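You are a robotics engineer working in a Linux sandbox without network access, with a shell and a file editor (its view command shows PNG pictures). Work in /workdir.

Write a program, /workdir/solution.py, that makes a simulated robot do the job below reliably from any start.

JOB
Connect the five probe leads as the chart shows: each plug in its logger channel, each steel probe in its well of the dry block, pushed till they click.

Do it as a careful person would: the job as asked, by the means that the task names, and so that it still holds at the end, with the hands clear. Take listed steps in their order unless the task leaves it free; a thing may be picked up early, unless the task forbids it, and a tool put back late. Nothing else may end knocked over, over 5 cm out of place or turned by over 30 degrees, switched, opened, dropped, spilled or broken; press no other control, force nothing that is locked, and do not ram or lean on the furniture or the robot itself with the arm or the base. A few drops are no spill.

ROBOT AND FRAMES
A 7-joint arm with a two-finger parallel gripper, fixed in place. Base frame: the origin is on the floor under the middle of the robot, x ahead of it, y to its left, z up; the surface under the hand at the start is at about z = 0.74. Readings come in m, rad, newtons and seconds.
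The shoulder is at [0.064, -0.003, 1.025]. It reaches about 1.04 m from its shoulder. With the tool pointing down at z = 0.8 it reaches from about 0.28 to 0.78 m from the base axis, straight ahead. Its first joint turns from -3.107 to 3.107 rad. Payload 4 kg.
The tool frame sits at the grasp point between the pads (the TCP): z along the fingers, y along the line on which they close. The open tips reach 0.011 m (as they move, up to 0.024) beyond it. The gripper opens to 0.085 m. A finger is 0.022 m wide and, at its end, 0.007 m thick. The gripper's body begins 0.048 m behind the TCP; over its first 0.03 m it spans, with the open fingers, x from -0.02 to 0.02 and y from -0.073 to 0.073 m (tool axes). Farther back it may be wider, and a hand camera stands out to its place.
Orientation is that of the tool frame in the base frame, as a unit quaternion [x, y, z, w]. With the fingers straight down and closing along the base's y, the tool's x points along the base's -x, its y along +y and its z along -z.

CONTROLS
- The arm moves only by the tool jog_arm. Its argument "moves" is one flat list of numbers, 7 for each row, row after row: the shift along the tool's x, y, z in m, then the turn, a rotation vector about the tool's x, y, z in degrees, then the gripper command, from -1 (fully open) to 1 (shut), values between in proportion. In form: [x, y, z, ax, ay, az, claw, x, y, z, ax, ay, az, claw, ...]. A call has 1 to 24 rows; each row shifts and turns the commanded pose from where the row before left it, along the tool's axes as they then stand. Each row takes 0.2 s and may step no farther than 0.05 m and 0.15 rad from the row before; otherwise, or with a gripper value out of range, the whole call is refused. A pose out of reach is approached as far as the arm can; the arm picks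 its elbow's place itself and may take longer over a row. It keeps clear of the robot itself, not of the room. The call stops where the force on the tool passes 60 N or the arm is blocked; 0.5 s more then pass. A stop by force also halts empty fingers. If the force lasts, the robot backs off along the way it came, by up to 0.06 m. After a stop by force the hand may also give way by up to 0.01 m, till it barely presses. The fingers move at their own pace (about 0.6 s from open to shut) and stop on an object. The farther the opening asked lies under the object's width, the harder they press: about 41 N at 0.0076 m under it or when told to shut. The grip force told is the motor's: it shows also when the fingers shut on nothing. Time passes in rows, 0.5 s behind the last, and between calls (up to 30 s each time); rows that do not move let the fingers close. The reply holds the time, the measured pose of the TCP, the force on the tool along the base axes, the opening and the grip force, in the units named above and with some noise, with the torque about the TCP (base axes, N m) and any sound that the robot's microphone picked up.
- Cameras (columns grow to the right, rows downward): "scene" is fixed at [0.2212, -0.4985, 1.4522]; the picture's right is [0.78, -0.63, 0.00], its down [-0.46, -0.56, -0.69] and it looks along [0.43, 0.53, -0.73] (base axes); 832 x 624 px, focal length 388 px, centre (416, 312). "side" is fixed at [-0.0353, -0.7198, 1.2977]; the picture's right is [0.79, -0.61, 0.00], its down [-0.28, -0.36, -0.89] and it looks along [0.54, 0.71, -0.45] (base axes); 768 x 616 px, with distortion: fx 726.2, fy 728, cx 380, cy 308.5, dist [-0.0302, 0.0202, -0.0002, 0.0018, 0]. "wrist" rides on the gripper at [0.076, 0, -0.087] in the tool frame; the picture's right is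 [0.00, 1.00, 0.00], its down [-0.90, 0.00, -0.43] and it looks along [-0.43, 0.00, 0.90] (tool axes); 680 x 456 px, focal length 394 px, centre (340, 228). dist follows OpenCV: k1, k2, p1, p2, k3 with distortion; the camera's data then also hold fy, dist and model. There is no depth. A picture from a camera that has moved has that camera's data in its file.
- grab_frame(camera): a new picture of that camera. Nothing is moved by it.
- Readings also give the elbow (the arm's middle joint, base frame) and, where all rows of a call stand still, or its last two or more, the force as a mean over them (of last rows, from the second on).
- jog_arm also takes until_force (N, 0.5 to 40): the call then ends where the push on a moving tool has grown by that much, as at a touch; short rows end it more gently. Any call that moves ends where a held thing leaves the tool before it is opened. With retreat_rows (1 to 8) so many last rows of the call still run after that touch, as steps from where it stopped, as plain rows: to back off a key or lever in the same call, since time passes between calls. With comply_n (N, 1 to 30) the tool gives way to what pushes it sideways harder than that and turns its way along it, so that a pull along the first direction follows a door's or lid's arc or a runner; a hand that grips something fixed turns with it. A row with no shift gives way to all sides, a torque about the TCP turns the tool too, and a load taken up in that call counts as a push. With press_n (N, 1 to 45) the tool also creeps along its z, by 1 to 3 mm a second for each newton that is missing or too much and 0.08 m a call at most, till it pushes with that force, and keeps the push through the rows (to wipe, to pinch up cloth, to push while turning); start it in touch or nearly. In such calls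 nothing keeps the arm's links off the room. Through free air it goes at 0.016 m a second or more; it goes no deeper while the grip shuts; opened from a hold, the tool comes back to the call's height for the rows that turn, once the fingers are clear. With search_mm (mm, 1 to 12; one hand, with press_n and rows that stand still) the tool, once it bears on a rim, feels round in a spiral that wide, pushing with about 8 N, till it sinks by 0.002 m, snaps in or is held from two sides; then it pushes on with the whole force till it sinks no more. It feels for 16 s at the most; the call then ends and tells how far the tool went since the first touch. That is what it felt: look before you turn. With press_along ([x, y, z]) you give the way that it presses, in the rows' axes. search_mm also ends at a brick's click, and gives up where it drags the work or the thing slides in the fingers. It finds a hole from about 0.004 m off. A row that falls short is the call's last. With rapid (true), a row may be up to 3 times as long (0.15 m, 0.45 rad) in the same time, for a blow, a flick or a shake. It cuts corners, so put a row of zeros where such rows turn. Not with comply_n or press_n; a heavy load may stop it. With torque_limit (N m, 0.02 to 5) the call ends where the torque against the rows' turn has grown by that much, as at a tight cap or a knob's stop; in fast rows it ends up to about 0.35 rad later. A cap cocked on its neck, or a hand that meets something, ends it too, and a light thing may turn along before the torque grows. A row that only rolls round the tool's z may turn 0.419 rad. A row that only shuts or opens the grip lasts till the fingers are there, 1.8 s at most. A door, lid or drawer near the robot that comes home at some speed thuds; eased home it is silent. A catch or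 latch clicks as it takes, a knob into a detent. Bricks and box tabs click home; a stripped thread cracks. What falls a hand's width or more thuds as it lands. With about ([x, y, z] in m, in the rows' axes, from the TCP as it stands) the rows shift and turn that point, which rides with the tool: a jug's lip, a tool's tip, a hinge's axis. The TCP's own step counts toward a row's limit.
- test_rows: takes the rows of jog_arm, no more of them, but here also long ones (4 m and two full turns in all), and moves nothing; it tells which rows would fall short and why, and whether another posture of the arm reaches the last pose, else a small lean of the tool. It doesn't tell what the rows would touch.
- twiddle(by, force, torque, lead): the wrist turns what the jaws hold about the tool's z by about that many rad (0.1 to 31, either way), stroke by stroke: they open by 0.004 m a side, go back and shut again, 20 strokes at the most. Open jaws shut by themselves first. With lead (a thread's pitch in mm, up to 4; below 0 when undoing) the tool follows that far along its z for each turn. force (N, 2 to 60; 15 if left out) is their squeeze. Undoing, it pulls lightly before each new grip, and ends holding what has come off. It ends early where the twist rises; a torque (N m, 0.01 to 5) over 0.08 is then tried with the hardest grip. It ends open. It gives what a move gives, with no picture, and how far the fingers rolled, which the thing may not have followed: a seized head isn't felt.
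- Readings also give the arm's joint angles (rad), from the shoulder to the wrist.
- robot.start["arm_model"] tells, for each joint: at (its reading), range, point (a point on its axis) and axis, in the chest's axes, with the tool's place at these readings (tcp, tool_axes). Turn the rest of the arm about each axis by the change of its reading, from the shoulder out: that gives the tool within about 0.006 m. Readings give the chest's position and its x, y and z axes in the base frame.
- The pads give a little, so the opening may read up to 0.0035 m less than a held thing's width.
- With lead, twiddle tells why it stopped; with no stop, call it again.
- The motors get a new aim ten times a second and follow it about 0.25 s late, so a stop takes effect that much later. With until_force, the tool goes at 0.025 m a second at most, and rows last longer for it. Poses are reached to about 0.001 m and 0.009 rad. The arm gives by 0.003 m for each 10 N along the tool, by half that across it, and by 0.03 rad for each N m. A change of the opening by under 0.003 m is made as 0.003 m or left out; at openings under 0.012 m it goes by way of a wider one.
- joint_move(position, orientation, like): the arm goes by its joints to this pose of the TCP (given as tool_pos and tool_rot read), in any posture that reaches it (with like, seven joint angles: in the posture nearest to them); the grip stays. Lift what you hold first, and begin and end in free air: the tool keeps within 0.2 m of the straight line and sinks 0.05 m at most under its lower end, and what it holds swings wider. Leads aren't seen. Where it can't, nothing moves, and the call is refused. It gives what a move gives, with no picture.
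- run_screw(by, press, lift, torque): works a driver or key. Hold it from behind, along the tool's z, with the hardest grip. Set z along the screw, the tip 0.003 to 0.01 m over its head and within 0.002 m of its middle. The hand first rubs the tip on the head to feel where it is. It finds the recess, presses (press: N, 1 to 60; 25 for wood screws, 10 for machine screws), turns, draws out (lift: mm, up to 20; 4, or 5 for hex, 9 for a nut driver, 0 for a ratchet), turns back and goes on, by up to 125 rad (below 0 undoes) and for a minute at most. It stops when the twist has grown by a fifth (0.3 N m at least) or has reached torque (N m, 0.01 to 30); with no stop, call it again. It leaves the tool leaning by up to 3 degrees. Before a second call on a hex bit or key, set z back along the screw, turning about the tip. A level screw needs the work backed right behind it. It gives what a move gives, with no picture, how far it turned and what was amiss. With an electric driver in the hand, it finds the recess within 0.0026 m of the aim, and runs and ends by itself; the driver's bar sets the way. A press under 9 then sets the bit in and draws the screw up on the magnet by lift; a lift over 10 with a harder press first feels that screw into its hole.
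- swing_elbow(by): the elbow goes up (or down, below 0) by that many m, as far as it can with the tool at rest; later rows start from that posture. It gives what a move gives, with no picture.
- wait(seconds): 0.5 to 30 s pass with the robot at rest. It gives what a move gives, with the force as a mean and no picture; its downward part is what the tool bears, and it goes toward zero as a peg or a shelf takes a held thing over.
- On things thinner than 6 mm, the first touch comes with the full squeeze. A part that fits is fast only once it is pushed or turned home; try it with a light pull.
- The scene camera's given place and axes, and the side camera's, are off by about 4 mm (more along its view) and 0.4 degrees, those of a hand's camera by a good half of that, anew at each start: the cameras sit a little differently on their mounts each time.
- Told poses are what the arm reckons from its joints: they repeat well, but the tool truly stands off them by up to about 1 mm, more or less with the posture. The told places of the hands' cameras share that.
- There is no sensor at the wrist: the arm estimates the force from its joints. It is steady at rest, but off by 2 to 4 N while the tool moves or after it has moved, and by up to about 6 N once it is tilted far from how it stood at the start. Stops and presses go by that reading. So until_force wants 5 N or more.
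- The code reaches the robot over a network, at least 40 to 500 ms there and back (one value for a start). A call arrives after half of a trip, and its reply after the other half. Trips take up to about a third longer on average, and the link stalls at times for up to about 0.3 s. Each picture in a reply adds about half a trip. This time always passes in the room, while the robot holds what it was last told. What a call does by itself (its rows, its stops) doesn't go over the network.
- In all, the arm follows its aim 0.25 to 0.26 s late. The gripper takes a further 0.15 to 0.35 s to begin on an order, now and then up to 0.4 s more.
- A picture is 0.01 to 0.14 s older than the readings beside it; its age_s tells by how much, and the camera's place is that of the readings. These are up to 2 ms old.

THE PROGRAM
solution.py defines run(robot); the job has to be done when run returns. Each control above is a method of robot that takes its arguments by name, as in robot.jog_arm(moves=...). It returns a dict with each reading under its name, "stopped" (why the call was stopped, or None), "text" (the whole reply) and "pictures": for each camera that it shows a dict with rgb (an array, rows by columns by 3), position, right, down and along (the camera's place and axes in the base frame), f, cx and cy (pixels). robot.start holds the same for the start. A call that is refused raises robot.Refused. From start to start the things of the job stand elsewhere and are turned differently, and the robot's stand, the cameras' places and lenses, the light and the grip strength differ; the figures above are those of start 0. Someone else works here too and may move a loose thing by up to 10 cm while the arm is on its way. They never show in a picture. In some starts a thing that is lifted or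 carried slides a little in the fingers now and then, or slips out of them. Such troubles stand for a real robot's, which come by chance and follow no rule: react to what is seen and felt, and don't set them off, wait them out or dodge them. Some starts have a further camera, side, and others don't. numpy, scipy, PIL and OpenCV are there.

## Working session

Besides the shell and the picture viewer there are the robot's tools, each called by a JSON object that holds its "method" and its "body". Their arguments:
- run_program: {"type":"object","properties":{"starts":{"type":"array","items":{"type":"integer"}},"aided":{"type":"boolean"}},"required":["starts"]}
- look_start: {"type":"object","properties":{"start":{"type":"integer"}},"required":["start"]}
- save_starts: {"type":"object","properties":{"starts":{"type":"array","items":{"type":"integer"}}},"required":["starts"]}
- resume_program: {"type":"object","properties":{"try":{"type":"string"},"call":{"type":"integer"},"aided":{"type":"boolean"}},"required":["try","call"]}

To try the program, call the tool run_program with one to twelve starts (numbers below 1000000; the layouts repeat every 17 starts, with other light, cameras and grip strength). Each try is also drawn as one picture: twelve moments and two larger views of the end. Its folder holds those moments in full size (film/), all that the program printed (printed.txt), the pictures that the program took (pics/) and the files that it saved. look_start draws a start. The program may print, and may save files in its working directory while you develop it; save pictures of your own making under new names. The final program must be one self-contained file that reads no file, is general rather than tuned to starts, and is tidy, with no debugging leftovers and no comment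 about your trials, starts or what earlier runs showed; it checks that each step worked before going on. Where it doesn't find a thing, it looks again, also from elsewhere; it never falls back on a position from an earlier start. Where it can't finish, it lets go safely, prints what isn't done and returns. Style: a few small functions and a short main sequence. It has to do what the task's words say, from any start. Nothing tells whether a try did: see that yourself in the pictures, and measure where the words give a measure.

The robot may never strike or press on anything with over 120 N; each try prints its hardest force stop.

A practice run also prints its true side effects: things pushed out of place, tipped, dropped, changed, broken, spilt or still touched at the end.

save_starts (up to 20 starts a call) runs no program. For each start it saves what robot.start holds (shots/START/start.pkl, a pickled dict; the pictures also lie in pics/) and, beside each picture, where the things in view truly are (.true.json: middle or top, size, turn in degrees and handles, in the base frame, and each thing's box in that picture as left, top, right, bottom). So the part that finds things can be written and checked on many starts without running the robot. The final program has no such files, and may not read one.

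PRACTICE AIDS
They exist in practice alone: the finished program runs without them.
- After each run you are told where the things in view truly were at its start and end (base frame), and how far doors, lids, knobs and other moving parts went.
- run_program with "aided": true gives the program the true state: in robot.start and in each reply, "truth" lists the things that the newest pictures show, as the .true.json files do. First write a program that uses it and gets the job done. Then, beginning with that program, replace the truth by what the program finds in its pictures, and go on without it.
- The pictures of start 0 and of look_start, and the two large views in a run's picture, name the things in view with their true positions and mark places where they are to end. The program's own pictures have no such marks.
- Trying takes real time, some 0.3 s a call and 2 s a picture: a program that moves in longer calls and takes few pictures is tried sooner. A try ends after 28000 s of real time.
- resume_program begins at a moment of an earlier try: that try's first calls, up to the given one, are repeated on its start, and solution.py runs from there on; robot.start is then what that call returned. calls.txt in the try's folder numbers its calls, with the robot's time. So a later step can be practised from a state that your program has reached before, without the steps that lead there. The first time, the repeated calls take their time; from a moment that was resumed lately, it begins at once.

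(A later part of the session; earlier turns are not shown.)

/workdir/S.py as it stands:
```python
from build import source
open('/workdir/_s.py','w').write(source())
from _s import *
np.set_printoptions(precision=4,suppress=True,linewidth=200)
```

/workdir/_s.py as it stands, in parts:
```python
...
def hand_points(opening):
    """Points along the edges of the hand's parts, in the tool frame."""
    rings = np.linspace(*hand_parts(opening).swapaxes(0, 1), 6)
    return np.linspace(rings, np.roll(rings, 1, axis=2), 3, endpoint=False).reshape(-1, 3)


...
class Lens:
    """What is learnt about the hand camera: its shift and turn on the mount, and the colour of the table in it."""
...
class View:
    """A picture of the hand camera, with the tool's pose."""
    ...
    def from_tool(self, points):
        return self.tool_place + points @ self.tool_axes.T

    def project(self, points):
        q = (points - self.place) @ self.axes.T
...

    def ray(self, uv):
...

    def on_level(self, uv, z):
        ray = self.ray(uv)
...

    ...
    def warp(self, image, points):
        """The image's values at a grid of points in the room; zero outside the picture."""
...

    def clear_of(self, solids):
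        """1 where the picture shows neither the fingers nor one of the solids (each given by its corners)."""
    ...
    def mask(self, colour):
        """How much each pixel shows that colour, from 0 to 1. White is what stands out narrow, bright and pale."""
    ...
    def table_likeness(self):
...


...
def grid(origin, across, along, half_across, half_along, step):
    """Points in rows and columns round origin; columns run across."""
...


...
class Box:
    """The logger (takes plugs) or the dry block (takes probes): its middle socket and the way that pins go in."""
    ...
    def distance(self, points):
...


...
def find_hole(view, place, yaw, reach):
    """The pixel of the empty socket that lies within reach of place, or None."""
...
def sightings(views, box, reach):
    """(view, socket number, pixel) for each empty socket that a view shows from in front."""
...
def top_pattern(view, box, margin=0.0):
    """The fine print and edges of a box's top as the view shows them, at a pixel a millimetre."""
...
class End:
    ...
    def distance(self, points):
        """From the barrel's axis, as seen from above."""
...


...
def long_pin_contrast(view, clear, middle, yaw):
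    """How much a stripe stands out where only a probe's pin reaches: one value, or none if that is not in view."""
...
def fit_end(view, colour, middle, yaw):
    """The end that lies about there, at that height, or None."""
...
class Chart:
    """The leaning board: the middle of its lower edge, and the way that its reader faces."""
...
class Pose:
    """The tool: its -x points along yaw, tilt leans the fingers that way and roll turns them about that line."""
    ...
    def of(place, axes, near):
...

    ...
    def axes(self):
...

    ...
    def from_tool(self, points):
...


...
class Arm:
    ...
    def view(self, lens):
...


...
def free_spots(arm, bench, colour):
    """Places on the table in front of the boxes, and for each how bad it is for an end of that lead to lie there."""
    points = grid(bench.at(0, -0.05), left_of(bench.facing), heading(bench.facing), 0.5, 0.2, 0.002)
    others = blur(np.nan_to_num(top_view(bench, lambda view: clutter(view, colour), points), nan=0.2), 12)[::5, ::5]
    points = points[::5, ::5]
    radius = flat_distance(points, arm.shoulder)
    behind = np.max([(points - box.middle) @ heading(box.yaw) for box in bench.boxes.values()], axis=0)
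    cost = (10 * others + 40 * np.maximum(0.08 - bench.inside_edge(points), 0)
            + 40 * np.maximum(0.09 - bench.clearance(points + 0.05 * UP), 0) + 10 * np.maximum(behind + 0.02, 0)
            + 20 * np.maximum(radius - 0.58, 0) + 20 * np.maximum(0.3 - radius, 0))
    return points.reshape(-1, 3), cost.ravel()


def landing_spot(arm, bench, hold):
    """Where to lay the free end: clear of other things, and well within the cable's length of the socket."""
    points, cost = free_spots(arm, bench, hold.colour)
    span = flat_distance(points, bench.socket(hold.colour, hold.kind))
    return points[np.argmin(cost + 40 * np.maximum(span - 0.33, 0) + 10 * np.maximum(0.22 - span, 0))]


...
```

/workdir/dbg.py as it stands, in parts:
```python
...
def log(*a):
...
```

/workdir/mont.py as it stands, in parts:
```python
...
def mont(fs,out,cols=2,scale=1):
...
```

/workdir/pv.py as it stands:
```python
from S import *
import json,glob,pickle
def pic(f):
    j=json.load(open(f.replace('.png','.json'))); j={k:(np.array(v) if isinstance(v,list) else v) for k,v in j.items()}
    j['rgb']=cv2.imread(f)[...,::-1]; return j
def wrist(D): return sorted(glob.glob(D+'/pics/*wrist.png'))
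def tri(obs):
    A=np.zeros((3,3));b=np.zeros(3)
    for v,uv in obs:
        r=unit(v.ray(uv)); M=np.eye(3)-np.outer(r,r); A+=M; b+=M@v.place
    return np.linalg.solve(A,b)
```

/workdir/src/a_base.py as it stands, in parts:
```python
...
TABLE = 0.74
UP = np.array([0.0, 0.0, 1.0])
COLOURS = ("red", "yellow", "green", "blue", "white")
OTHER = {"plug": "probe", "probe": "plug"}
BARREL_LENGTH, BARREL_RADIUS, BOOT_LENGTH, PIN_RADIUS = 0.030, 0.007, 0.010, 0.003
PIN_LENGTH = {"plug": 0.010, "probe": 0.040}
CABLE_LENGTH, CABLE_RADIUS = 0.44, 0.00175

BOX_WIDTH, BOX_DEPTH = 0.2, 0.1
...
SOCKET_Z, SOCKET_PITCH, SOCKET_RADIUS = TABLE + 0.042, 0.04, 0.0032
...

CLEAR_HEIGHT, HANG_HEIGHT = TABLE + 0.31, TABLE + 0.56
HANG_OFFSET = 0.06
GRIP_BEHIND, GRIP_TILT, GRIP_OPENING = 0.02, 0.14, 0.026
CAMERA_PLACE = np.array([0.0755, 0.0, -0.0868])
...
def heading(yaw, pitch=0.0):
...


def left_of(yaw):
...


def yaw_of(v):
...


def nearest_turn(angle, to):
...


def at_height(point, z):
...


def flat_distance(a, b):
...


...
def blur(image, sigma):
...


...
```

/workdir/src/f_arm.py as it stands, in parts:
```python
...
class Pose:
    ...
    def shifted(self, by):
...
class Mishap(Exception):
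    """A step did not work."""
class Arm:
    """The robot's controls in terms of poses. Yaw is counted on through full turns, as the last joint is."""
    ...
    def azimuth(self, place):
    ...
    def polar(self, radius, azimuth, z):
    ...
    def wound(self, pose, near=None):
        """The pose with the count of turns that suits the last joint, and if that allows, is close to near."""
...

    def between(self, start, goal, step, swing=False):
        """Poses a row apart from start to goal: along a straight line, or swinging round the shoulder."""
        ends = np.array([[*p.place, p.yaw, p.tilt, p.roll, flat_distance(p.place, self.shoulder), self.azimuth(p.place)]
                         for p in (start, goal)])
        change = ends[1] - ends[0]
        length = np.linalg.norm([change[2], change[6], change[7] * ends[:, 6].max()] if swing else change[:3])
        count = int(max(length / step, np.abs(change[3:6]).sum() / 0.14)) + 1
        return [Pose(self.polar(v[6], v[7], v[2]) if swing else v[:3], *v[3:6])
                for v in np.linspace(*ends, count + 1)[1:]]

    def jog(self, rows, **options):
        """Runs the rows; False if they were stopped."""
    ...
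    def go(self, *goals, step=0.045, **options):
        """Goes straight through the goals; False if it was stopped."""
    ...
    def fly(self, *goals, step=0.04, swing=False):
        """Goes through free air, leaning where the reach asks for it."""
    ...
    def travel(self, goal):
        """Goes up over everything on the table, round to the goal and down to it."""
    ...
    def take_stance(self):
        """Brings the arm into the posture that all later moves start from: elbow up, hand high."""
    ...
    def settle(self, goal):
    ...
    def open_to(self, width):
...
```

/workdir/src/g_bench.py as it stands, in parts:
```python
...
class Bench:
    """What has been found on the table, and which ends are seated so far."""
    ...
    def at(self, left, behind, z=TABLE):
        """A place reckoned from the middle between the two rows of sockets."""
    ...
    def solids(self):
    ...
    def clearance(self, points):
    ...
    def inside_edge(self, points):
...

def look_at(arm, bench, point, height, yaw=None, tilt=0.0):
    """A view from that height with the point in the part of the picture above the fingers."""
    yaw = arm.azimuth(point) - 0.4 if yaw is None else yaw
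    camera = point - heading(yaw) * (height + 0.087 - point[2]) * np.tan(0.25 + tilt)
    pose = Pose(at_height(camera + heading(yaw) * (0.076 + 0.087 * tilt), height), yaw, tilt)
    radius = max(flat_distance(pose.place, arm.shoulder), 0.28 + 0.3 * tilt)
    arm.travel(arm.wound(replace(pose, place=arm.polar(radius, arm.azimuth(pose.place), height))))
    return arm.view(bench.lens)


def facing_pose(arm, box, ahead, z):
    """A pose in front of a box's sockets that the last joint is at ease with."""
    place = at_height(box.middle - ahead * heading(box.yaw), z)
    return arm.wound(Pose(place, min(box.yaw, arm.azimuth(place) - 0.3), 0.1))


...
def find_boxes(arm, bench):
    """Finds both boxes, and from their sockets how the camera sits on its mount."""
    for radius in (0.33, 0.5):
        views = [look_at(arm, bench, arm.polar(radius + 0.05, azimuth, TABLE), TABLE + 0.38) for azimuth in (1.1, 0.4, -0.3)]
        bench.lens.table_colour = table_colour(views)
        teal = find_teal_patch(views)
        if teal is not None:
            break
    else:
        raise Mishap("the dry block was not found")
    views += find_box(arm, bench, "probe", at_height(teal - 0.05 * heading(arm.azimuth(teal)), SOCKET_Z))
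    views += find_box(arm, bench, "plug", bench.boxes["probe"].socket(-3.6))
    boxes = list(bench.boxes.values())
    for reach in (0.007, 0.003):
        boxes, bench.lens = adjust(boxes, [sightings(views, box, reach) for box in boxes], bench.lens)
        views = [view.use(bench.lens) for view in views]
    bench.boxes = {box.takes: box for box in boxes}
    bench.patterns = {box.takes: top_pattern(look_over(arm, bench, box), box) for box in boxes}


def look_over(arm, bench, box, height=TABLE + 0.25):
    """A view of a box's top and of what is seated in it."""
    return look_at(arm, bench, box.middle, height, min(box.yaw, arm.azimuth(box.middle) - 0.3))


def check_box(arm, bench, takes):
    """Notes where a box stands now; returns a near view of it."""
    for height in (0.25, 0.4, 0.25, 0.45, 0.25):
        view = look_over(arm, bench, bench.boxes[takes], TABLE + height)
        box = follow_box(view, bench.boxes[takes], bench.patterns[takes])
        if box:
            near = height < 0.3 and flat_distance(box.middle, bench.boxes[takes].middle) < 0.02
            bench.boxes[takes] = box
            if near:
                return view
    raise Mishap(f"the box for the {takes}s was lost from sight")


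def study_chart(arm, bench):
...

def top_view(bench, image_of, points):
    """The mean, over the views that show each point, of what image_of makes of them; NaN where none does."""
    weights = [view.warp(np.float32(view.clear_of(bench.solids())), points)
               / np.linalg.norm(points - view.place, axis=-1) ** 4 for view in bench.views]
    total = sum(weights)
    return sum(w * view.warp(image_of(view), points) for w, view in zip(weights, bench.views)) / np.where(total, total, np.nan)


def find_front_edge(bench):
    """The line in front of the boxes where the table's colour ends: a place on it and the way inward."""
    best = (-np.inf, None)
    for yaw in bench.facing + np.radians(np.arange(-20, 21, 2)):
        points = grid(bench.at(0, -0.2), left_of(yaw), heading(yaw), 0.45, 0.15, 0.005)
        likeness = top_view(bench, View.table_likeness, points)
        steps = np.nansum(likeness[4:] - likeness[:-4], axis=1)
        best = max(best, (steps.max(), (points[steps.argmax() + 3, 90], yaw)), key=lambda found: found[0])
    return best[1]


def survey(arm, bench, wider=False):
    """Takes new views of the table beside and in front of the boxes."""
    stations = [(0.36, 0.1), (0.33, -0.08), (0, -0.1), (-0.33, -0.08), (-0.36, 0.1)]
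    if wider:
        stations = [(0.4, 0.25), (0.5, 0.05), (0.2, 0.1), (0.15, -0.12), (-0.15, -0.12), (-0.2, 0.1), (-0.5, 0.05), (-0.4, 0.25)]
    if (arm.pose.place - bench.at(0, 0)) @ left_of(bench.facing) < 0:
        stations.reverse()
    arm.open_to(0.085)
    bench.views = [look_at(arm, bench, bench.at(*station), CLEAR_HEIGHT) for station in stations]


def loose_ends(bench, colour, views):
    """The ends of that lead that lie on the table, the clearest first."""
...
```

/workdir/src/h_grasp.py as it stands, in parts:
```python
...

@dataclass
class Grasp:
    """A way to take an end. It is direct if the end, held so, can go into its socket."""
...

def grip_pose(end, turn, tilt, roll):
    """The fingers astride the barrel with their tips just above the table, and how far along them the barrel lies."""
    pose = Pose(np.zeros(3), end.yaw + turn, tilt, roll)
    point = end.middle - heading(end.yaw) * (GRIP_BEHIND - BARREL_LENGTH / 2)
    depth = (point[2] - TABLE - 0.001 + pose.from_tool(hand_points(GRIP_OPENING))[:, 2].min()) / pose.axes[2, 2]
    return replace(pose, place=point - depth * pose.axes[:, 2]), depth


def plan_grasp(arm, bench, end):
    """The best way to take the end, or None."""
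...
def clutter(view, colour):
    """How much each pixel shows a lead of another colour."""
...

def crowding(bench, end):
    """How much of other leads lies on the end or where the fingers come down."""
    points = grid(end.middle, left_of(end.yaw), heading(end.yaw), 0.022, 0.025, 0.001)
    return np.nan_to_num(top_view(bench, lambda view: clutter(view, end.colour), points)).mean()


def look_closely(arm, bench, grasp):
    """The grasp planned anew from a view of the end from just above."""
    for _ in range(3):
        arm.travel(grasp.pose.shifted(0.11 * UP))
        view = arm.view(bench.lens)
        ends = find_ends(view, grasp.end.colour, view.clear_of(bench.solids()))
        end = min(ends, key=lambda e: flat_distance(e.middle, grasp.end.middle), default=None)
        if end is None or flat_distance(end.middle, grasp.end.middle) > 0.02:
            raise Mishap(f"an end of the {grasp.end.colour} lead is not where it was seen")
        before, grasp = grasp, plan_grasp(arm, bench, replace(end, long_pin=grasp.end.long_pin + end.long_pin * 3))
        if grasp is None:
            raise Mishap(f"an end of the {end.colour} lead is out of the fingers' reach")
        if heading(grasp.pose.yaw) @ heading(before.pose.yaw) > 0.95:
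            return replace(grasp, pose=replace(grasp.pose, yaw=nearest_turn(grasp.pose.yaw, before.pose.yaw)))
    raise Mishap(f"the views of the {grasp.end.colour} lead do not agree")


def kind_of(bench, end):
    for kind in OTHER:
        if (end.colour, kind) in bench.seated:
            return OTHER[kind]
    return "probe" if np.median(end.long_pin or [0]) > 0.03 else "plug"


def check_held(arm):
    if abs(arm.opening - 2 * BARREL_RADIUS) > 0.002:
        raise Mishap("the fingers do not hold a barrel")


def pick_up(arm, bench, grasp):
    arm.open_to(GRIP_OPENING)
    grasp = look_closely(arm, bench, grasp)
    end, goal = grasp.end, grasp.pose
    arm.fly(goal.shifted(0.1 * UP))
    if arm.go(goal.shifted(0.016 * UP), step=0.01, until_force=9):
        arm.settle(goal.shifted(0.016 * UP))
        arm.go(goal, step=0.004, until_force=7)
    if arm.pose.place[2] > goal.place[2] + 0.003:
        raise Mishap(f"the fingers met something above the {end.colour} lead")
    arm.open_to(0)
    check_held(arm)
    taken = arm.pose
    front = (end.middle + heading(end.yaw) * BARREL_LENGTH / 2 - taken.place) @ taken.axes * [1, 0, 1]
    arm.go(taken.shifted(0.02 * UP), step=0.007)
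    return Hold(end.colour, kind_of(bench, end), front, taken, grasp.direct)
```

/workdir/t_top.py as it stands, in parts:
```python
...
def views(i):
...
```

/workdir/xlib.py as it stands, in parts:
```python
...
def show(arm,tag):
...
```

View /workdir/v/a.png

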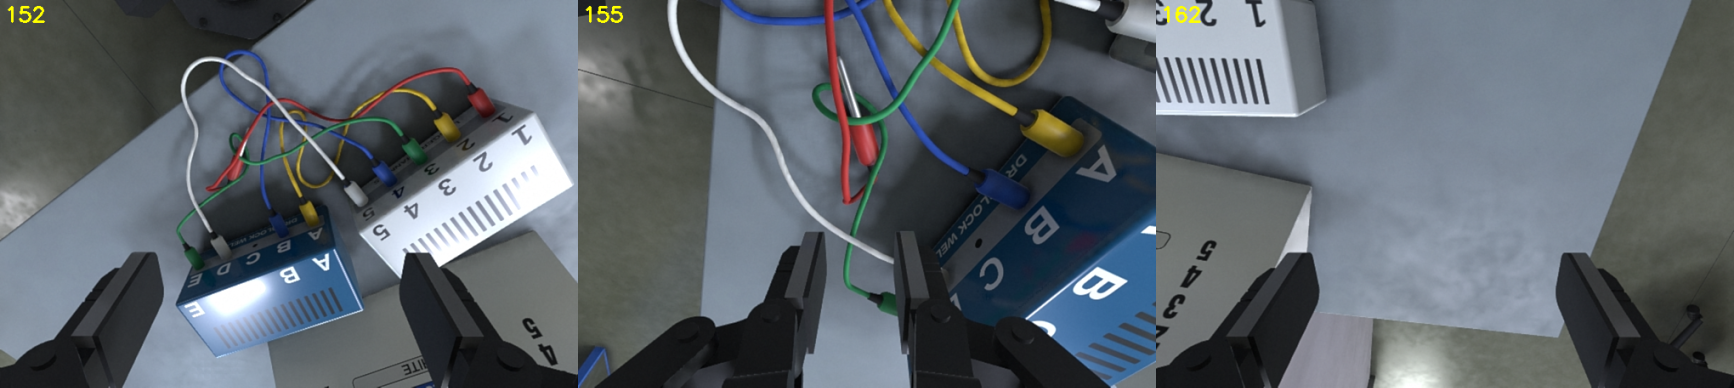

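```bash
cd /workdir && cat > src/h_hold.py <<'E'
# ---------------------------------------------------------------- an end in the fingers

@dataclass
class Hold:
    """An end in the fingers: the front of its barrel in the tool frame, and the tool's tilt at which it lies level."""
    colour: str
    kind: str
    front: np.ndarray
    tilt: float

    def pose_for(self, tip, yaw, tilt):
        """The tool's pose that puts the pin's tip at that place."""
        pose = Pose(np.zeros(3), yaw, tilt)
        return replace(pose, place=tip - pose.from_tool(self.point(PIN_LENGTH[self.kind], 0)))

    def point(self, ahead, out, turn=0.0):
        """In the tool frame: ahead of the barrel's front, and out from its axis at that turn from the top."""
        forward, left, up = Pose(np.zeros(3), 0, self.tilt).axes
        ahead, out, turn = (np.asarray(x)[..., None] for x in (ahead, out, turn))
        return self.front + ahead * forward + out * (np.cos(turn) * up + np.sin(turn) * left)


def unrolled(view, hold, image, aheads, radius):
    """The image along the top of the held end: a row for each of aheads."""
    return view.warp(image, view.from_tool(hold.point(aheads[:, None], radius, np.linspace(-0.85, 0.85, 15))))


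def peak(values):
    """The index of the maximum, with its fraction."""
    top = np.clip(values.argmax(), 1, len(values) - 2)
    before, middle, after = values[top - 1:top + 2]
    return top + np.clip((before - after) / min(2 * (before - 2 * middle + after), -1e-9), -1, 1)


def measure_hold(view, hold):
    """The hold as the picture shows it, from the two edges of the black boot and the front of the barrel."""
    step = 0.00025
    aheads = np.arange(-0.012, 0.012, step)
    light = np.log(view.rgb.max(axis=2) + 10)
    rear, neck = (np.gradient(blur(unrolled(view, hold, light, aheads + ahead, radius), 1.2).mean(axis=1))
                  for ahead, radius in RIMS[:2])
    boot = np.argmax(cv2.dilate(neck, np.ones((13, 1))).ravel() - rear)
    near = np.abs(np.arange(len(aheads)) - boot) <= 7
    tint = view.grey if hold.colour == "white" else view.mask(hold.colour) * np.ptp(view.rgb, axis=2)
    fall, change = (np.gradient(blur(unrolled(view, hold, image, aheads + RIMS[2][0], RIMS[2][1]), 1.2), axis=0)
                    for image in (tint, view.rgb))
    nose = np.abs(np.arange(len(aheads)) - np.median(fall, axis=1).argmin()) <= 5
    edges = [peak(-rear * near), peak(neck * near), peak(np.median(np.linalg.norm(change, axis=2), axis=1) * nose)]
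    rims = np.array(RIMS).T
    rows = view.project(view.from_tool(hold.point(rims[0] + aheads[0] + np.array(edges) * step, rims[1])))[:, 1]

    def changed(x):
        turned = replace(hold, tilt=hold.tilt + x[2])
        return replace(turned, front=hold.front + hold.point(-GRIP_BEHIND, 0) - turned.point(-GRIP_BEHIND, 0) + [x[0], 0, x[1]])

    def misses(x):
        return np.r_[(view.project(view.from_tool(changed(x).point(*rims)))[:, 1] - rows) / 0.5, x / [0.002, 0.001, 0.1]]

    view.rows = rows
    return changed(least_squares(misses, np.zeros(3), x_scale=0.001).x)
E
python3 - <<'E'
p='/workdir/src/a_base.py'; s=open(p).read()
s=s.replace("CABLE_LENGTH, CABLE_RADIUS = 0.44, 0.00175\n","RIMS = ((-0.040, 0.00175), (-0.030, 0.004), (-0.0005, 0.007))\n")
open(p,'w').write(s)
p='/workdir/src/h_grasp.py'; s=open(p).read()
a=s.index('@dataclass\nclass Hold'); b=s.index('def grip_pose')
s=s[:a]+s[b:]
open(p,'w').write(s)
E
mv src/h_hold.py src/g_hold.py
cat > t_hold.py <<'E'
from pv import *
import sys,re
def load(D):
    V=pickle.load(open(D+'/views.pkl','rb')); fs=sorted(f for f in glob.glob(D+'/pics/*.png') if '/000_' not in f)
    st=pickle.load(open(sorted(glob.glob(D+'/state_*'))[0],'rb')); return V,fs,Lens(**st['lens'])
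def samples(D,only=None):
    V,fs,lens=load(D)
    for v in V:
        if not 0.012<v['opening']<0.017: continue
        if only and only not in ' '.join(v['stack']): continue
        w=View(pic(fs[v['n']-1]),lens,v['opening']); P=Pose.of(w.tool_place,w.tool_axes,0)
        c=[(np.linalg.norm(np.array(t['centre'])-P.from_tool(np.array([-0.01,0,0.02]))),k,t) for k,t in v['truth'].items() if 'plug' in k or k.endswith('probe')]
        if not c or min(c,key=lambda x:x[0])[0]>0.025: continue
        _,k,t=min(c,key=lambda x:x[0]); pitch=np.radians(t['tilt']-90)
        front=np.array(t['centre'])+heading(P.yaw,pitch)*(0.015 if 'plug' in k else 0)
        yield v,w,P,k.split(),Hold(*k.split(),(front-P.place)@P.axes*[1,0,1],P.tilt-pitch)
if __name__=='__main__':
  R=[]
  for D in sys.argv[1:]:
    for v,w,P,k,T in samples(D):
        H=measure_hold(w,Hold(*k,np.array([-0.0198,0,0.0223]),0.14)); L=PIN_LENGTH[k[1]]
        res=w.rows-w.project(w.from_tool(T.point(*np.array(RIMS).T)))[:,1]
        e=Pose(np.zeros(3),0,0.14).axes@(H.point(L,0)-T.point(L,0))*1000
        so='enter' in ' '.join(v['stack'])
        R.append([so,*res,e[0],e[2],np.degrees(T.tilt-H.tilt)])
        print(v['n'],k,'SO' if so else '  ','true pitch %.0f'%np.degrees(0.14-T.tilt),'row res',res.round(1),'tip err x,z',e[[0,2]].round(1),'pitch err %.1f'%R[-1][-1])
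  R=np.array(R); print(np.median(R,axis=0),np.median(np.abs(R-np.median(R,axis=0)),axis=0)*1.48)
E
python3 t_hold.py runs/016_start4
```

```text
17 ['yellow', 'plug']    true pitch -0 row res [ 1.5 -0.3  1.5] tip err x,z [ 1.3 -0.1] pitch err 1.4
19 ['yellow', 'plug']    true pitch 0 row res [-2.4 -3.7 -1.7] tip err x,z [ 0.  -0.5] pitch err 1.2
20 ['yellow', 'plug'] SO true pitch 0 row res [-0.5 -1.3  1.6] tip err x,z [0.4 0.9] pitch err 2.2
28 ['yellow', 'probe']    true pitch -0 row res [-1.7 -2.7 -1.2] tip err x,z [-0.2  0.2] pitch err 0.7
30 ['yellow', 'probe']    true pitch -0 row res [-4.2 -4.7 -2.3] tip err x,z [-0.8  0.6] pitch err 1.3
31 ['yellow', 'probe'] SO true pitch -0 row res [-2.6 -3.  -0.3] tip err x,z [-0.6  1.6] pitch err 1.6
39 ['white', 'probe']    true pitch -0 row res [-1.1 -2.8 -0.9] tip err x,z [0.2 0.1] pitch err 0.9
41 ['white', 'probe']    true pitch 4 row res [-3.4 -4.2 -1.1] tip err x,z [-0.1  1.6] pitch err 2.6
50 ['blue', 'plug']    true pitch -0 row res [2.2 0.8 2.9] tip err x,z [1.3 0.5] pitch err 1.7
52 ['blue', 'plug']    true pitch 4 row res [-1.7 -3.  -0.5] tip err x,z [ 0.4 -0. ] pitch err 2.0
53 ['blue', 'plug'] SO true pitch 4 row res [-2.2 -3.  -0.3] tip err x,z [ 0.9 -0. ] pitch err 2.8
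61 ['blue', 'probe']    true pitch -0 row res [-1.1 -2.6 -0.7] tip err x,z [0.7 0.2] pitch err 1.3
63 ['blue', 'probe']    true pitch 0 row res [-0.9 -2.1 -1. ] tip err x,z [ 0.5 -0.2] pitch err 0.8
64 ['blue', 'probe'] SO true pitch 0 row res [-3.7 -4.4 -1.3] tip err x,z [0.2 1.2] pitch err 2.5
72 ['green', 'probe']    true pitch -0 row res [-1.9 -3.2 -0.9] tip err x,z [-0.2  0.6] pitch err 1.1
74 ['green', 'probe']    true pitch 0 row res [-3.2 -3.7 -1.3] tip err x,z [-0.2  0.9] pitch err 1.7
75 ['green', 'probe'] SO true pitch -0 row res [-5.6 -5.9 -3.2] tip err x,z [-0.7  0.7] pitch err 1.8
83 ['green', 'plug']    true pitch 0 row res [1.7 0.6 1.9] tip err x,z [0.8 0.3] pitch err 0.9
85 ['green', 'plug']    true pitch 0 row res [-0.2 -1.3  0.4] tip err x,z [0.6 0. ] pitch err 1.3
86 ['green', 'plug'] SO true pitch 0 row res [-1.6 -2.2  0.5] tip err x,z [0.2 0.5] pitch err 2.0
94 ['red', 'plug']    true pitch -0 row res [-2.4 -3.9 -0.9] tip err x,z [-0.5  0.3] pitch err 1.3
96 ['red', 'plug']    true pitch 2 row res [-0.  -0.9  0.8] tip err x,z [0.  0.5] pitch err 0.9
97 ['red', 'plug']    true pitch 2 row res [ 1.3 -0.3  0.7] tip err x,z [ 0.8 -0.2] pitch err 0.6
98 ['red', 'plug'] SO true pitch 1 row res [-2.3 -3.1  0.2] tip err x,z [-0.1  0.8] pitch err 2.2
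106 ['red', 'probe']    true pitch 0 row res [-2.2 -4.4 -2.4] tip err x,z [-0.  -0.4] pitch err 0.8
108 ['red', 'probe']    true pitch 6 row res [-4.  -4.9 -3. ] tip err x,z [-1.7  0.2] pitch err 0.2
109 ['red', 'probe']    true pitch 6 row res [-2.8 -3.8 -2. ] tip err x,z [-1.2  0.3] pitch err 0.3
110 ['red', 'probe'] SO true pitch 6 row res [-3.3 -4.  -1.8] tip err x,z [-1.4  0.8] pitch err 0.7
119 ['red', 'probe']    true pitch 23 row res [-1.5 -2.8  0.2] tip err x,z [-1.6  3.9] pitch err 5.3
121 ['red', 'probe']    true pitch 23 row res [-4.6 -5.9 -2.9] tip err x,z [-2.4  3.5] pitch err 5.3
122 ['red', 'probe']    true pitch 23 row res [-1.2 -2.3  0.8] tip err x,z [-1.7  4.1] pitch err 5.0
123 ['red', 'probe'] SO true pitch 24 row res [-0.8 -1.6  1.2] tip err x,z [-1.5  3.6] pitch err 4.1
132 ['white', 'probe']    true pitch -0 row res [-3.6 -4.9 -1.8] tip err x,z [-0.8  1. ] pitch err 1.4
134 ['white', 'probe']    true pitch 2 row res [-3.8 -5.4 -2.6] tip err x,z [-0.5  0.4] pitch err 1.5
135 ['white', 'probe']    true pitch 2 row res [-2.2 -3.5 -0.7] tip err x,z [-0.4  1.2] pitch err 1.5
136 ['white', 'probe'] SO true pitch 2 row res [-2.6 -3.6 -0.1] tip err x,z [-0.4  2. ] pitch err 2.2
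144 ['white', 'plug']    true pitch 0 row res [-0.5 -2.3 -0.3] tip err x,z [ 1.3 -0.7] pitch err 1.8
146 ['white', 'plug']    true pitch 0 row res [ 0.3 -1.7  1. ] tip err x,z [ 1.4 -0.1] pitch err 2.2
147 ['white', 'plug']    true pitch 0 row res [-1.2 -2.9  0.1] tip err x,z [ 0.9 -0.1] pitch err 2.3
148 ['white', 'plug'] SO true pitch 0 row res [ 0.2 -1.9  1. ] tip err x,z [ 1.5 -0.2] pitch err 2.4
[ 0.     -1.7938 -2.9845 -0.5935 -0.0286  0.4608  1.5537] [0.     1.7068 1.4254 1.6254 0.9879 0.7046 0.9212]
```

```bash
cd /workdir && python3 - <<'E'
def sub(p,a,b):
    s=open(p).read(); assert a in s,(p,a); open(p,'w').write(s.replace(a,b))
sub('src/a_base.py','RIMS = ((-0.040, 0.00175), (-0.030, 0.004), (-0.0005, 0.007))','RIMS = ((-0.0407, 0.00175), (-0.0306, 0.0035), (-0.0005, 0.007))')
sub('src/a_base.py','TABLE + 0.31, TABLE + 0.56','TABLE + 0.31, TABLE + 0.62')
sub('src/f_arm.py','''    def between(self''','''    def eased(self, yaw, place):
        """The yaw closest to this one and to the present one that leaves the last joint well inside its range."""
        return np.clip(nearest_turn(yaw, self.pose.yaw), self.azimuth(place) - 2 * np.pi + 0.4, self.azimuth(place) - 0.4)

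    def between(self''')
sub('src/g_bench.py','''def look_at(arm, bench, point, height, yaw=None, tilt=0.0):
    """A view from that height with the point in the part of the picture above the fingers."""
    yaw = arm.azimuth(point) - 0.4 if yaw is None else yaw
    camera = point - heading(yaw) * (height + 0.087 - point[2]) * np.tan(0.25 + tilt)
    pose = Pose(at_height(camera + heading(yaw) * (0.076 + 0.087 * tilt), height), yaw, tilt)
    radius = max(flat_distance(pose.place, arm.shoulder), 0.28 + 0.3 * tilt)
    arm.travel(arm.wound(replace(pose, place=arm.polar(radius, arm.azimuth(pose.place), height))))
    return arm.view(bench.lens)
''','''def look_at(arm, bench, point, height, yaw=None):
    """A view from that height with the point in the part of the picture above the fingers."""
    yaw = arm.eased(arm.azimuth(point) if yaw is None else yaw, point)
    place = point + heading(yaw) * (CAMERA_PLACE[0] - 0.25 * (height - CAMERA_PLACE[2] - point[2]))
    arm.travel(Pose(arm.polar(max(flat_distance(place, arm.shoulder), 0.28), arm.azimuth(place), height), yaw))
    return arm.view(bench.lens)
''')
sub('src/g_bench.py','''    return arm.wound(Pose(place, min(box.yaw, arm.azimuth(place) - 0.3), 0.1))''','''    return Pose(place, arm.eased(box.yaw, place), 0.1)''')
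sub('src/g_bench.py','''    bench.patterns = {box.takes: top_pattern(look_over(arm, bench, box), box) for box in boxes}


def look_over(arm, bench, box, height=TABLE + 0.25):
    """A view of a box's top and of what is seated in it."""
    return look_at(arm, bench, box.middle, height, min(box.yaw, arm.azimuth(box.middle) - 0.3))
''','''    bench.patterns = {box.takes: top_pattern(look_at(arm, bench, box.middle, TABLE + 0.25, box.yaw), box) for box in boxes}
''')
sub('src/g_bench.py','''        view = look_over(arm, bench, bench.boxes[takes], TABLE + height)
''','''        view = look_at(arm, bench, bench.boxes[takes].middle, TABLE + height, bench.boxes[takes].yaw)
''')
sub('src/g_bench.py','''def top_view(bench, image_of, points):
    """The mean, over the views that show each point, of what image_of makes of them; NaN where none does."""
    weights = [view.warp(np.float32(view.clear_of(bench.solids())), points)
               / np.linalg.norm(points - view.place, axis=-1) ** 4 for view in bench.views]
    total = sum(weights)
    return sum(w * view.warp(image_of(view), points) for w, view in zip(weights, bench.views)) / np.where(total, total, np.nan)
''','''def top_view(bench, views, image_of, points):
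    """The mean, over the views that show each point, of what image_of makes of them; NaN where none does."""
    weights = [view.warp(np.float32(view.clear_of(bench.solids())), points)
               / np.linalg.norm(points - view.place, axis=-1) ** 4 for view in views]
    total = sum(weights)
    return sum(w * view.warp(image_of(view), points) for w, view in zip(weights, views)) / np.where(total, total, np.nan)
''')
sub('src/g_bench.py','top_view(bench, View.table_likeness, points)','top_view(bench, bench.views, View.table_likeness, points)')
sub('src/h_grasp.py','''def crowding(bench, end):
    """How much of other leads lies on the end or where the fingers come down."""
    points = grid(end.middle, left_of(end.yaw), heading(end.yaw), 0.022, 0.025, 0.001)
    return np.nan_to_num(top_view(bench, lambda view: clutter(view, end.colour), points)).mean()
''','''def crowding(bench, views, end):
    """How much of other leads lies on the end or where the fingers come down."""
    points = grid(end.middle, left_of(end.yaw), heading(end.yaw), 0.022, 0.025, 0.001)
    return np.nan_to_num(top_view(bench, views, lambda view: clutter(view, end.colour), points)).mean()


def covering(bench, views, colour):
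    """How clearly another lead lies across this one: its colour shows in a gap of this one's."""
    shifts = [np.int32(np.round(gap * heading(turn)[:2])) for turn in np.arange(8) * np.pi / 8 for gap in (4, 7)]
    clearest = 0
    for view in views:
        own, other = view.mask(colour) * view.clear_of(bench.solids()), np.maximum(clutter(view, colour) - view.mask(colour), 0)
        between = np.max([np.minimum(np.roll(own, s, (0, 1)), np.roll(own, -s, (0, 1))) for s in shifts], axis=0)
        on_table = bench.inside_edge(view.on_level(np.argwhere(between * other > 0.4)[:, ::-1], TABLE)) > 0
        clearest = max(clearest, on_table.sum())
    return clearest
''')
s=open('src/h_grasp.py').read(); s=s[:s.index('def kind_of')]+'''def kind_of(bench, end):
    for kind in OTHER:
        if (end.colour, kind) in bench.seated:
            return OTHER[kind]
    return "probe" if np.median(end.long_pin or [0]) > 0.017 else "plug"


def check_held(arm):
    if abs(arm.opening - 2 * BARREL_RADIUS) > 0.002:
        raise Mishap("the fingers do not hold a barrel")


def pick_up(arm, bench, grasp):
    """Takes the end off the table; returns the grasp as it was made, and the hold."""
    arm.open_to(GRIP_OPENING)
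    grasp = look_closely(arm, bench, grasp)
    end, goal = grasp.end, grasp.pose
    if arm.go(goal.shifted(0.016 * UP), step=0.01, until_force=9):
        arm.settle(goal.shifted(0.016 * UP))
        arm.go(goal, step=0.004, until_force=7)
    if arm.pose.place[2] > goal.place[2] + 0.003:
        raise Mishap(f"the fingers met something above the {end.colour} lead")
    arm.open_to(0)
    check_held(arm)
    taken = arm.pose
    front = (end.middle + heading(end.yaw) * BARREL_LENGTH / 2 - taken.place) @ taken.axes * [1, 0, 1]
    arm.go(taken.shifted(0.02 * UP), step=0.007)
    if grasp.direct:
        view = arm.view(bench.lens)
        in_hand = long_pin_contrast(view, np.ones_like(view.grey), view.from_tool(front) - heading(taken.yaw) * BARREL_LENGTH / 2, taken.yaw)
        end = replace(end, long_pin=end.long_pin + in_hand * 2)
    return replace(grasp, pose=taken), Hold(end.colour, kind_of(bench, end), front, taken.tilt)
'''
s=s.replace("end.long_pin * 3","end.long_pin * 2")
open('src/h_grasp.py','w').write(s)
E
cat > src/i_carry.py <<'E'
# ---------------------------------------------------------------- carrying

def free_spots(arm, bench, colour):
    """Places on the table in front of the boxes, and for each how bad it is for an end of that lead to lie there."""
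    def taken_up(view):
        return np.maximum(clutter(view, colour), 0.3 * (1 - view.table_likeness()) * (1 - view.mask(colour)))

    points = grid(bench.at(0, -0.05), left_of(bench.facing), heading(bench.facing), 0.56, 0.2, 0.002)
    others = blur(np.nan_to_num(top_view(bench, bench.views, taken_up, points), nan=0.1), 14)[::5, ::5]
    points = points[::5, ::5]
    radius = flat_distance(points, arm.shoulder)
    behind = np.max([(points - box.middle) @ heading(box.yaw) for box in bench.boxes.values()], axis=0)
    too_far = [0.08 - bench.inside_edge(points), 0.1 - bench.clearance(points + 0.05 * UP), (behind + 0.02) / 4,
               (radius - 0.58) / 2, (0.3 - radius) / 2, np.abs((points - bench.at(0, 0)) @ left_of(bench.facing)) - 0.44]
    return points.reshape(-1, 3), (25 * others + 40 * np.maximum(too_far, 0).sum(axis=0)).ravel()


def landing_spot(arm, bench, hold, free_end):
    """Where to lay the free end: clear of other things, and well within the cable's length of the socket."""
    points, cost = free_spots(arm, bench, hold.colour)
    span = flat_distance(points, bench.socket(hold.colour, hold.kind))
    return points[np.argmin(cost + 60 * np.maximum(span - 0.32, 0) + 10 * np.maximum(0.22 - span, 0)
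                            + flat_distance(points, free_end))]


def aiming_pose(arm, bench, hold):
    """Above and in front of the socket, from where the camera sees it beside the held end's cable."""
    box, index = bench.boxes[hold.kind], bench.wiring[hold.colour, hold.kind]
    socket = box.socket(index + (0.5 if index < 2 else -0.5))
    tip = socket + (PIN_LENGTH[hold.kind] - 0.04) * heading(box.yaw) + 0.115 * UP
    return arm.wound(hold.pose_for(tip, box.yaw, GRIP_TILT))


def carry_hanging(arm, bench, hold, free_end, spot):
    """Lifts the whole lead off the table, and lays its free end down at the spot on the way to the socket."""
    def over(point, yaw):
        yaw = np.clip(yaw, arm.azimuth(point) - 2 * np.pi + 0.5, arm.azimuth(point) - 0.5)
        return Pose(at_height(point + HANG_OFFSET * heading(yaw), HANG_HEIGHT), yaw, hold.tilt)

    goal = aiming_pose(arm, bench, hold)
    arm.fly(arm.pose.shifted(0.15 * UP), over(free_end, arm.pose.yaw), step=0.03)
    check_held(arm)
    arm.fly(over(spot, goal.yaw), step=0.015, swing=True)
    check_held(arm)
    arm.fly(over(spot, goal.yaw).shifted(-0.15 * UP), step=0.015)
    check_held(arm)
    arm.fly(goal, step=0.025)


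def carry_tethered(arm, anchor, goal):
    """Goes to the goal in an arch over the lead's other end, which keeps the cable slack and off the other leads."""
    def raised(pose):
        rise = np.sqrt(max(0.3 ** 2 - flat_distance(pose.place, anchor) ** 2, 0))
        return pose.at_height(max(anchor[2] + min(rise, 0.22), goal.place[2]))

    arm.fly(*map(raised, [arm.pose, *arm.between(arm.pose, goal, 0.025)]), goal, step=0.03)


def set_down(arm, bench, grasp, other_end):
    """Lays the held end at a free place, pointing away from the lead's other end; returns that place."""
    points, cost = free_spots(arm, bench, grasp.end.colour)
    span = flat_distance(points, other_end)
    spot = points[np.argmin(cost + flat_distance(points, arm.pose.place) + 60 * np.maximum(span - 0.34, 0)
                            + 20 * np.maximum(0.15 - span, 0))]
    yaw = yaw_of(spot - other_end) + grasp.pose.yaw - grasp.end.yaw
    goal = arm.wound(replace(grasp.pose, place=at_height(spot, grasp.pose.place[2] + 0.002), yaw=yaw))
    carry_tethered(arm, other_end, goal.shifted(0.14 * UP))
    check_held(arm)
    arm.go(goal, step=0.01, until_force=8)
    arm.open_to(GRIP_OPENING)
    return spot
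E
cat > src/j_seat.py <<'E'
# ---------------------------------------------------------------- pushing an end home

def aim(arm, bench, hold):
    """The socket's place as the camera sees it from the aiming pose."""
    box, index = bench.boxes[hold.kind], bench.wiring[hold.colour, hold.kind]
    filled = [bench.wiring[key] for key in bench.seated if key[1] == hold.kind]
    start, views = arm.pose, []
    for side in (0, 0.01, -0.01):
        if side:
            arm.fly(start.shifted(side * left_of(box.yaw) - 0.015 * heading(box.yaw)))
        views.append(arm.view(bench.lens))
        seen = [sighting for sighting in sightings(views, box, 0.004) if sighting[1] not in filled]
        if len(seen) > 1 or index in [number for _, number, _ in seen]:
            return box.socket(index) + np.median([view.on_level(pixel, SOCKET_Z) - box.socket(number)
                                                  for view, number, pixel in seen], axis=0)
    raise Mishap(f"the socket for the {hold.colour} {hold.kind} does not show where it was")


def line_up(arm, bench, hold, socket):
    """From in front of the socket: the tool's pose at which the end, as it now lies in the fingers, will be home."""
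    box, view = bench.boxes[hold.kind], arm.view(bench.lens)
    hold, way = measure_hold(view, hold), heading(box.yaw)
    pixel = find_hole(view, socket, box.yaw, 0.0025)
    if pixel is not None:
        socket = view.place + view.ray(pixel) * ((socket - view.place) @ way) / (view.ray(pixel) @ way)
    for tilt in hold.tilt + np.arange(0, 0.061, 0.01):
        home = hold.pose_for(socket + PIN_LENGTH[hold.kind] * way, nearest_turn(box.yaw, arm.pose.yaw), tilt)
        if tilt < 0.55 and box.distance(home.from_tool(hand_points(GRIP_OPENING))).min() > 0.0005:
            return home
    raise Mishap(f"the {hold.colour} {hold.kind} has slid too far in the fingers")


def depth_short(arm, home):
    return (home.place - arm.pose.place) @ heading(home.yaw)


def enter(arm, home, length):
    """Brings the pin gently into the socket; False if its tip meets the rim."""
    way, inside = heading(home.yaw), min(length / 2, 0.011)
    arm.settle(home.shifted(-(length + 0.005) * way))
    return arm.go(home.shifted((inside - length) * way), step=0.002, until_force=6) or length - depth_short(arm, home) > inside - 0.003


def push_home(arm, home):
    """Pushes on, at last in short steps, till the catch is heard; then lets the push off."""
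    def step(length):
        return [*(length * way @ arm.pose.axes), 0, 0, 0]

    way, snaps = heading(home.yaw), arm.snaps
    count = int(depth_short(arm, home) / 0.003)
    arm.jog([step(0.003)] * count)
    for _ in range(15):
        if arm.snaps > snaps or depth_short(arm, home) < -0.007 or -arm.force @ way > 50:
            break
        arm.jog([step(0.003), step(0)])
    arm.jog([step(min(arm.force @ way, 0) / 2200)])
    if arm.snaps == snaps:
        raise Mishap("no click was heard")


def seat(arm, bench, hold):
    """From the aiming pose: pushes the held end into its socket and lets go."""
    check_held(arm)
    socket, yaw = aim(arm, bench, hold), nearest_turn(bench.boxes[hold.kind].yaw, arm.pose.yaw)
    ready = hold.pose_for(socket - 0.014 * heading(yaw), yaw, hold.tilt)
    arm.fly(ready.at_height(arm.pose.place[2]), ready.shifted(0.075 * UP))
    if not arm.go(ready, step=0.01, until_force=9):
        raise Mishap("something is in the way in front of the socket")
    for left, up in ((0, 0), (0, -2), (0, 2), (1.5, 0), (-1.5, 0), (0, -4), (0, 4)):
        check_held(arm)
        home = line_up(arm, bench, hold, socket).shifted((left * left_of(yaw) + up * UP) / 1000)
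        if enter(arm, home, PIN_LENGTH[hold.kind]):
            break
        arm.go(home.shifted(-(PIN_LENGTH[hold.kind] + 0.005) * heading(yaw)), ready, step=0.005)
    else:
        raise Mishap("the pin did not find its socket")
    try:
        push_home(arm, home)
    except Mishap:
        arm.go(home.shifted(-(PIN_LENGTH[hold.kind] + 0.014) * heading(yaw)), step=0.004)
        raise
    arm.open_to(GRIP_OPENING)
    arm.fly(arm.pose.shifted(-0.003 * heading(yaw)), arm.pose.shifted(0.1 * UP - 0.008 * heading(yaw)), step=0.025)


def seating_gap(bench, view, colour, kind):
    """How far the barrel stands off its socket; None if no barrel shows there."""
    yaw = bench.boxes[kind].yaw
    middle = bench.socket(colour, kind) - heading(yaw) * BARREL_LENGTH / 2
    end = fit_end(view, colour, middle, yaw)
    return end and (middle - end.middle) @ heading(yaw)
E
cat > src/k_main.py <<'E'
# ---------------------------------------------------------------- the job

def options(arm, bench, views, colour):
    """(cost, grasp, place of the lead's other end) for each loose end of the lead that the views show."""
    seated = [bench.socket(colour, kind) for kind in OTHER if (colour, kind) in bench.seated]
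    ends = loose_ends(bench, colour, views)[:2 - len(seated)]
    lead_cost = -10 if seated else min(covering(bench, views, colour), 8) + 3 * (len(ends) < 2)
    found = []
    for end, other in zip(ends, seated or [e.middle for e in ends[::-1]]):
        grasp = plan_grasp(arm, bench, end)
        if grasp:
            way = flat_distance(end.middle, bench.socket(colour, kind_of(bench, end)))
            found.append((lead_cost + grasp.cost + 30 * crowding(bench, views, end) + 3 * way, grasp, other))
    return found


def choose(arm, bench, laid, failures):
    """The grasp to make next and the place of that lead's other end. A lead that was just laid down comes first."""
    found = options(arm, bench, [look_at(arm, bench, laid[1], TABLE + 0.27)], laid[0]) if laid else []
    counts = {colour: sum((colour, kind) in bench.seated for kind in OTHER) for colour in COLOURS}
    begun = {colour for colour in COLOURS if counts[colour] == 1}
    for wider in (False, True):
        if found and (laid or begun <= {grasp.end.colour for _, grasp, _ in found}):
            break
        survey(arm, bench, wider)
        found, laid = [option for c in COLOURS if counts[c] < 2 for option in options(arm, bench, bench.views, c)], None
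    if not found:
        raise Mishap("no further end could be found and taken")
    return min(found, key=lambda option: option[0] + 2 * failures[option[1].end.colour])[1:]


def connect(arm, bench, grasp, other_end):
    """Takes an end and seats it, or lays it where it can be taken better. Returns where a loose end was laid, if one was."""
    grasp, hold = pick_up(arm, bench, grasp)
    if not grasp.direct:
        return hold.colour, set_down(arm, bench, grasp, other_end)
    first = (hold.colour, OTHER[hold.kind]) not in bench.seated
    try:
        if first:
            free_end, other_end = other_end, landing_spot(arm, bench, hold, other_end)
            carry_hanging(arm, bench, hold, free_end, other_end)
        else:
            carry_tethered(arm, other_end, aiming_pose(arm, bench, hold))
        seat(arm, bench, hold)
    except Mishap:
        if 0.003 < arm.opening < 0.02:
            set_down(arm, bench, grasp, other_end)
        raise
    bench.seated.add((hold.colour, hold.kind))
    seating_gap(bench, check_box(arm, bench, hold.kind), hold.colour, hold.kind)
    return (hold.colour, other_end) if first else None


def connect_all(arm, bench):
    failures, laid = dict.fromkeys(COLOURS, 0), None
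    for _ in range(25):
        if len(bench.seated) == len(bench.wiring) or sum(failures.values()) > 4:
            return
        grasp, other_end = choose(arm, bench, laid, failures)
        try:
            laid = connect(arm, bench, grasp, other_end)
        except Mishap as mishap:
            print(f"Trying again: {mishap}.")
            failures[grasp.end.colour] += 1
            laid = None
            arm.open_to(GRIP_OPENING)
            for kind in OTHER:
                check_box(arm, bench, kind)


def run(robot):
    arm, bench = Arm(robot), Bench()
    try:
        arm.take_stance()
        find_boxes(arm, bench)
        study_chart(arm, bench)
        connect_all(arm, bench)
    except (Mishap, robot.Refused) as mishap:
        print(f"Stopped: {mishap}.")
    arm.go(arm.pose.at_height(CLEAR_HEIGHT))
    left = [f"{colour} {kind}" for colour in COLOURS for kind in OTHER if (colour, kind) not in bench.seated]
    print(f"Not connected: {', '.join(left)}." if left else "All five leads are connected.")
E
python3 - <<'E'
def sub(p,a,b):
    s=open(p).read(); assert a in s,(p,a); open(p,'w').write(s.replace(a,b))
sub('/workdir/src/g_bench.py','''    bench.views = [look_at(arm, bench, bench.at(*station), CLEAR_HEIGHT) for station in stations]
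''','''    bench.views = bench.views * wider + [look_at(arm, bench, bench.at(*station), CLEAR_HEIGHT) for station in stations]
    bench.edge = bench.edge or find_front_edge(bench)
''')
E
cat > t_cov.py <<'E'
from pv import *
from t_hold import load
import sys,time
def bench_at(D,call=None):
    fs=sorted(glob.glob(D+'/state_*')); f=fs[0] if call is None else [x for x in fs if int(x[-8:-4])<=call][-1]
    st=pickle.load(open(f,'rb')); b=Bench(); b.lens=Lens(**st['lens']); b.boxes={k:Box(**v) for k,v in st['boxes'].items()}; b.chart=Chart(**st['chart'])
    b.wiring,b.edge,b.seated,b.patterns=st['wiring'],st['edge'],st['seated'],st['patterns']
    V,pics,_=load(D); op={v['n']:v['opening'] for v in V}
    b.get=lambda n:View(pic(pics[n-1]),b.lens,op[n]); b.views=[b.get(n) for n in st['views']]
    arm=Arm.__new__(Arm); arm.shoulder=st['shoulder']; arm.reading={'tool_pos':[0.4,0,1],'tool_rot':[0,1,0,0],'joint angles':[0]*6+[2.]}
    return arm,b
if __name__=='__main__':
    for call in (37,188):
        arm,b=bench_at('runs/016_start4',call); t=time.time()
        print({c:covering(b,b.views,c) for c in COLOURS},time.time()-t)
        for c in COLOURS: print([(round(x[0],2),x[1].end.colour,kind_of(b,x[1].end)) for x in options(arm,b,b.views,c)])
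        print(time.time()-t)
        for c in COLOURS:
            print(c,[landing_spot(arm,b,Hold(c,k,0,0),b.socket(c,k)) for k in OTHER])
E
python3 t_cov.py; python3 t_hold.py runs/016_start4 | grep SO | cut -c1-120
```

```text
{'red': np.int64(1), 'yellow': 0, 'green': 0, 'blue': np.int64(2), 'white': np.int64(1)} 0.791550874710083
[(np.float64(2.67), 'red', 'probe'), (np.float64(1.86), 'red', 'plug')]
[(np.float64(0.96), 'yellow', 'probe'), (np.float64(1.39), 'yellow', 'plug')]
[(np.float64(3.25), 'green', 'plug'), (np.float64(4.27), 'green', 'probe')]
[(np.float64(3.47), 'blue', 'plug'), (np.float64(3.29), 'blue', 'probe')]
[(np.float64(2.1), 'white', 'plug'), (np.float64(2.49), 'white', 'probe')]
4.123822212219238
red [array([0.3574, 0.375 , 0.74  ]), array([ 0.3553, -0.4852,  0.74  ])]
yellow [array([0.3574, 0.375 , 0.74  ]), array([ 0.3422, -0.3355,  0.74  ])]
green [array([ 0.3376, -0.1155,  0.74  ]), array([ 0.3555, -0.4952,  0.74  ])]
blue [array([0.4199, 0.2563, 0.74  ]), array([0.3539, 0.0649, 0.74  ])]
white [array([0.4095, 0.2761, 0.74  ]), array([ 0.3555, -0.4952,  0.74  ])]
{'red': np.int64(23), 'yellow': np.int64(26), 'green': 0, 'blue': 0, 'white': 0} 0.7811691761016846
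[(np.float64(9.79), 'red', 'probe'), (np.float64(8.93), 'red', 'plug')]
[]
[(np.float64(1.13), 'green', 'plug'), (np.float64(1.79), 'green', 'probe')]
[(np.float64(1.46), 'blue', 'plug'), (np.float64(1.3), 'blue', 'probe')]
[(np.float64(3.96), 'white', 'probe')]
3.4415884017944336
red [array([0.3886, 0.3761, 0.74  ]), array([ 0.3934, -0.394 ,  0.74  ])]
yellow [array([0.3886, 0.3761, 0.74  ]), array([ 0.3525, -0.3447,  0.74  ])]
green [array([0.399 , 0.3563, 0.74  ]), array([ 0.3849, -0.4741,  0.74  ])]
blue [array([0.351 , 0.2553, 0.74  ]), array([ 0.3525, -0.3447,  0.74  ])]
white [array([ 0.3421, -0.3249,  0.74  ]), array([ 0.3842, -0.4342,  0.74  ])]
20 ['yellow', 'plug'] SO true pitch 0 row res [1.4 1.5 1.6] tip err x,z [0.5 0.4] pitch err 0.4
31 ['yellow', 'probe'] SO true pitch -0 row res [-0.7 -0.3 -0.3] tip err x,z [-0.5  0.2] pitch err -0.1
53 ['blue', 'plug'] SO true pitch 4 row res [-0.1 -0.2 -0.3] tip err x,z [ 1.  -0.7] pitch err 0.9
64 ['blue', 'probe'] SO true pitch 0 row res [-1.8 -1.7 -1.3] tip err x,z [ 0.3 -0.2] pitch err 0.7
75 ['green', 'probe'] SO true pitch -0 row res [-3.7 -3.2 -3.2] tip err x,z [-0.7 -0.7] pitch err 0.1
86 ['green', 'plug'] SO true pitch 0 row res [0.3 0.6 0.5] tip err x,z [0.3 0. ] pitch err 0.2
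98 ['red', 'plug'] SO true pitch 1 row res [-0.4 -0.3  0.2] tip err x,z [-0.1  0.2] pitch err 0.4
110 ['red', 'probe'] SO true pitch 6 row res [-1.3 -1.2 -1.8] tip err x,z [-1.1 -0.9] pitch err -1.4
123 ['red', 'probe'] SO true pitch 24 row res [1.5 0.9 1.2] tip err x,z [0.7 0.4] pitch err 1.0
136 ['white', 'probe'] SO true pitch 2 row res [-0.6 -0.9 -0.1] tip err x,z [-0.3  0.4] pitch err 0.3
148 ['white', 'plug'] SO true pitch 0 row res [2.2 0.8 1. ] tip err x,z [ 1.5 -0.7] pitch err 0.5
```

```bash
cd /workdir && python3 - <<'E'
from t_cov import *
from mont import mont
arm,b=bench_at('runs/016_start4',37); ims=[]
for v in b.views[:2]:
    pts=grid(np.array([0.53,0.385,0.743]),heading(0),left_of(0),0.07,0.05,0.0003)
    ims.append(np.uint8(v.warp(v.rgb,pts))[...,::-1]); ims.append(np.uint8(255*np.dstack([v.warp(v.mask('white'),pts),v.warp(v.mask('green'),pts),v.warp(v.mask('white'),pts)])))
mont(ims,'v/a.png',4)
E
```

```text
(no output)
```

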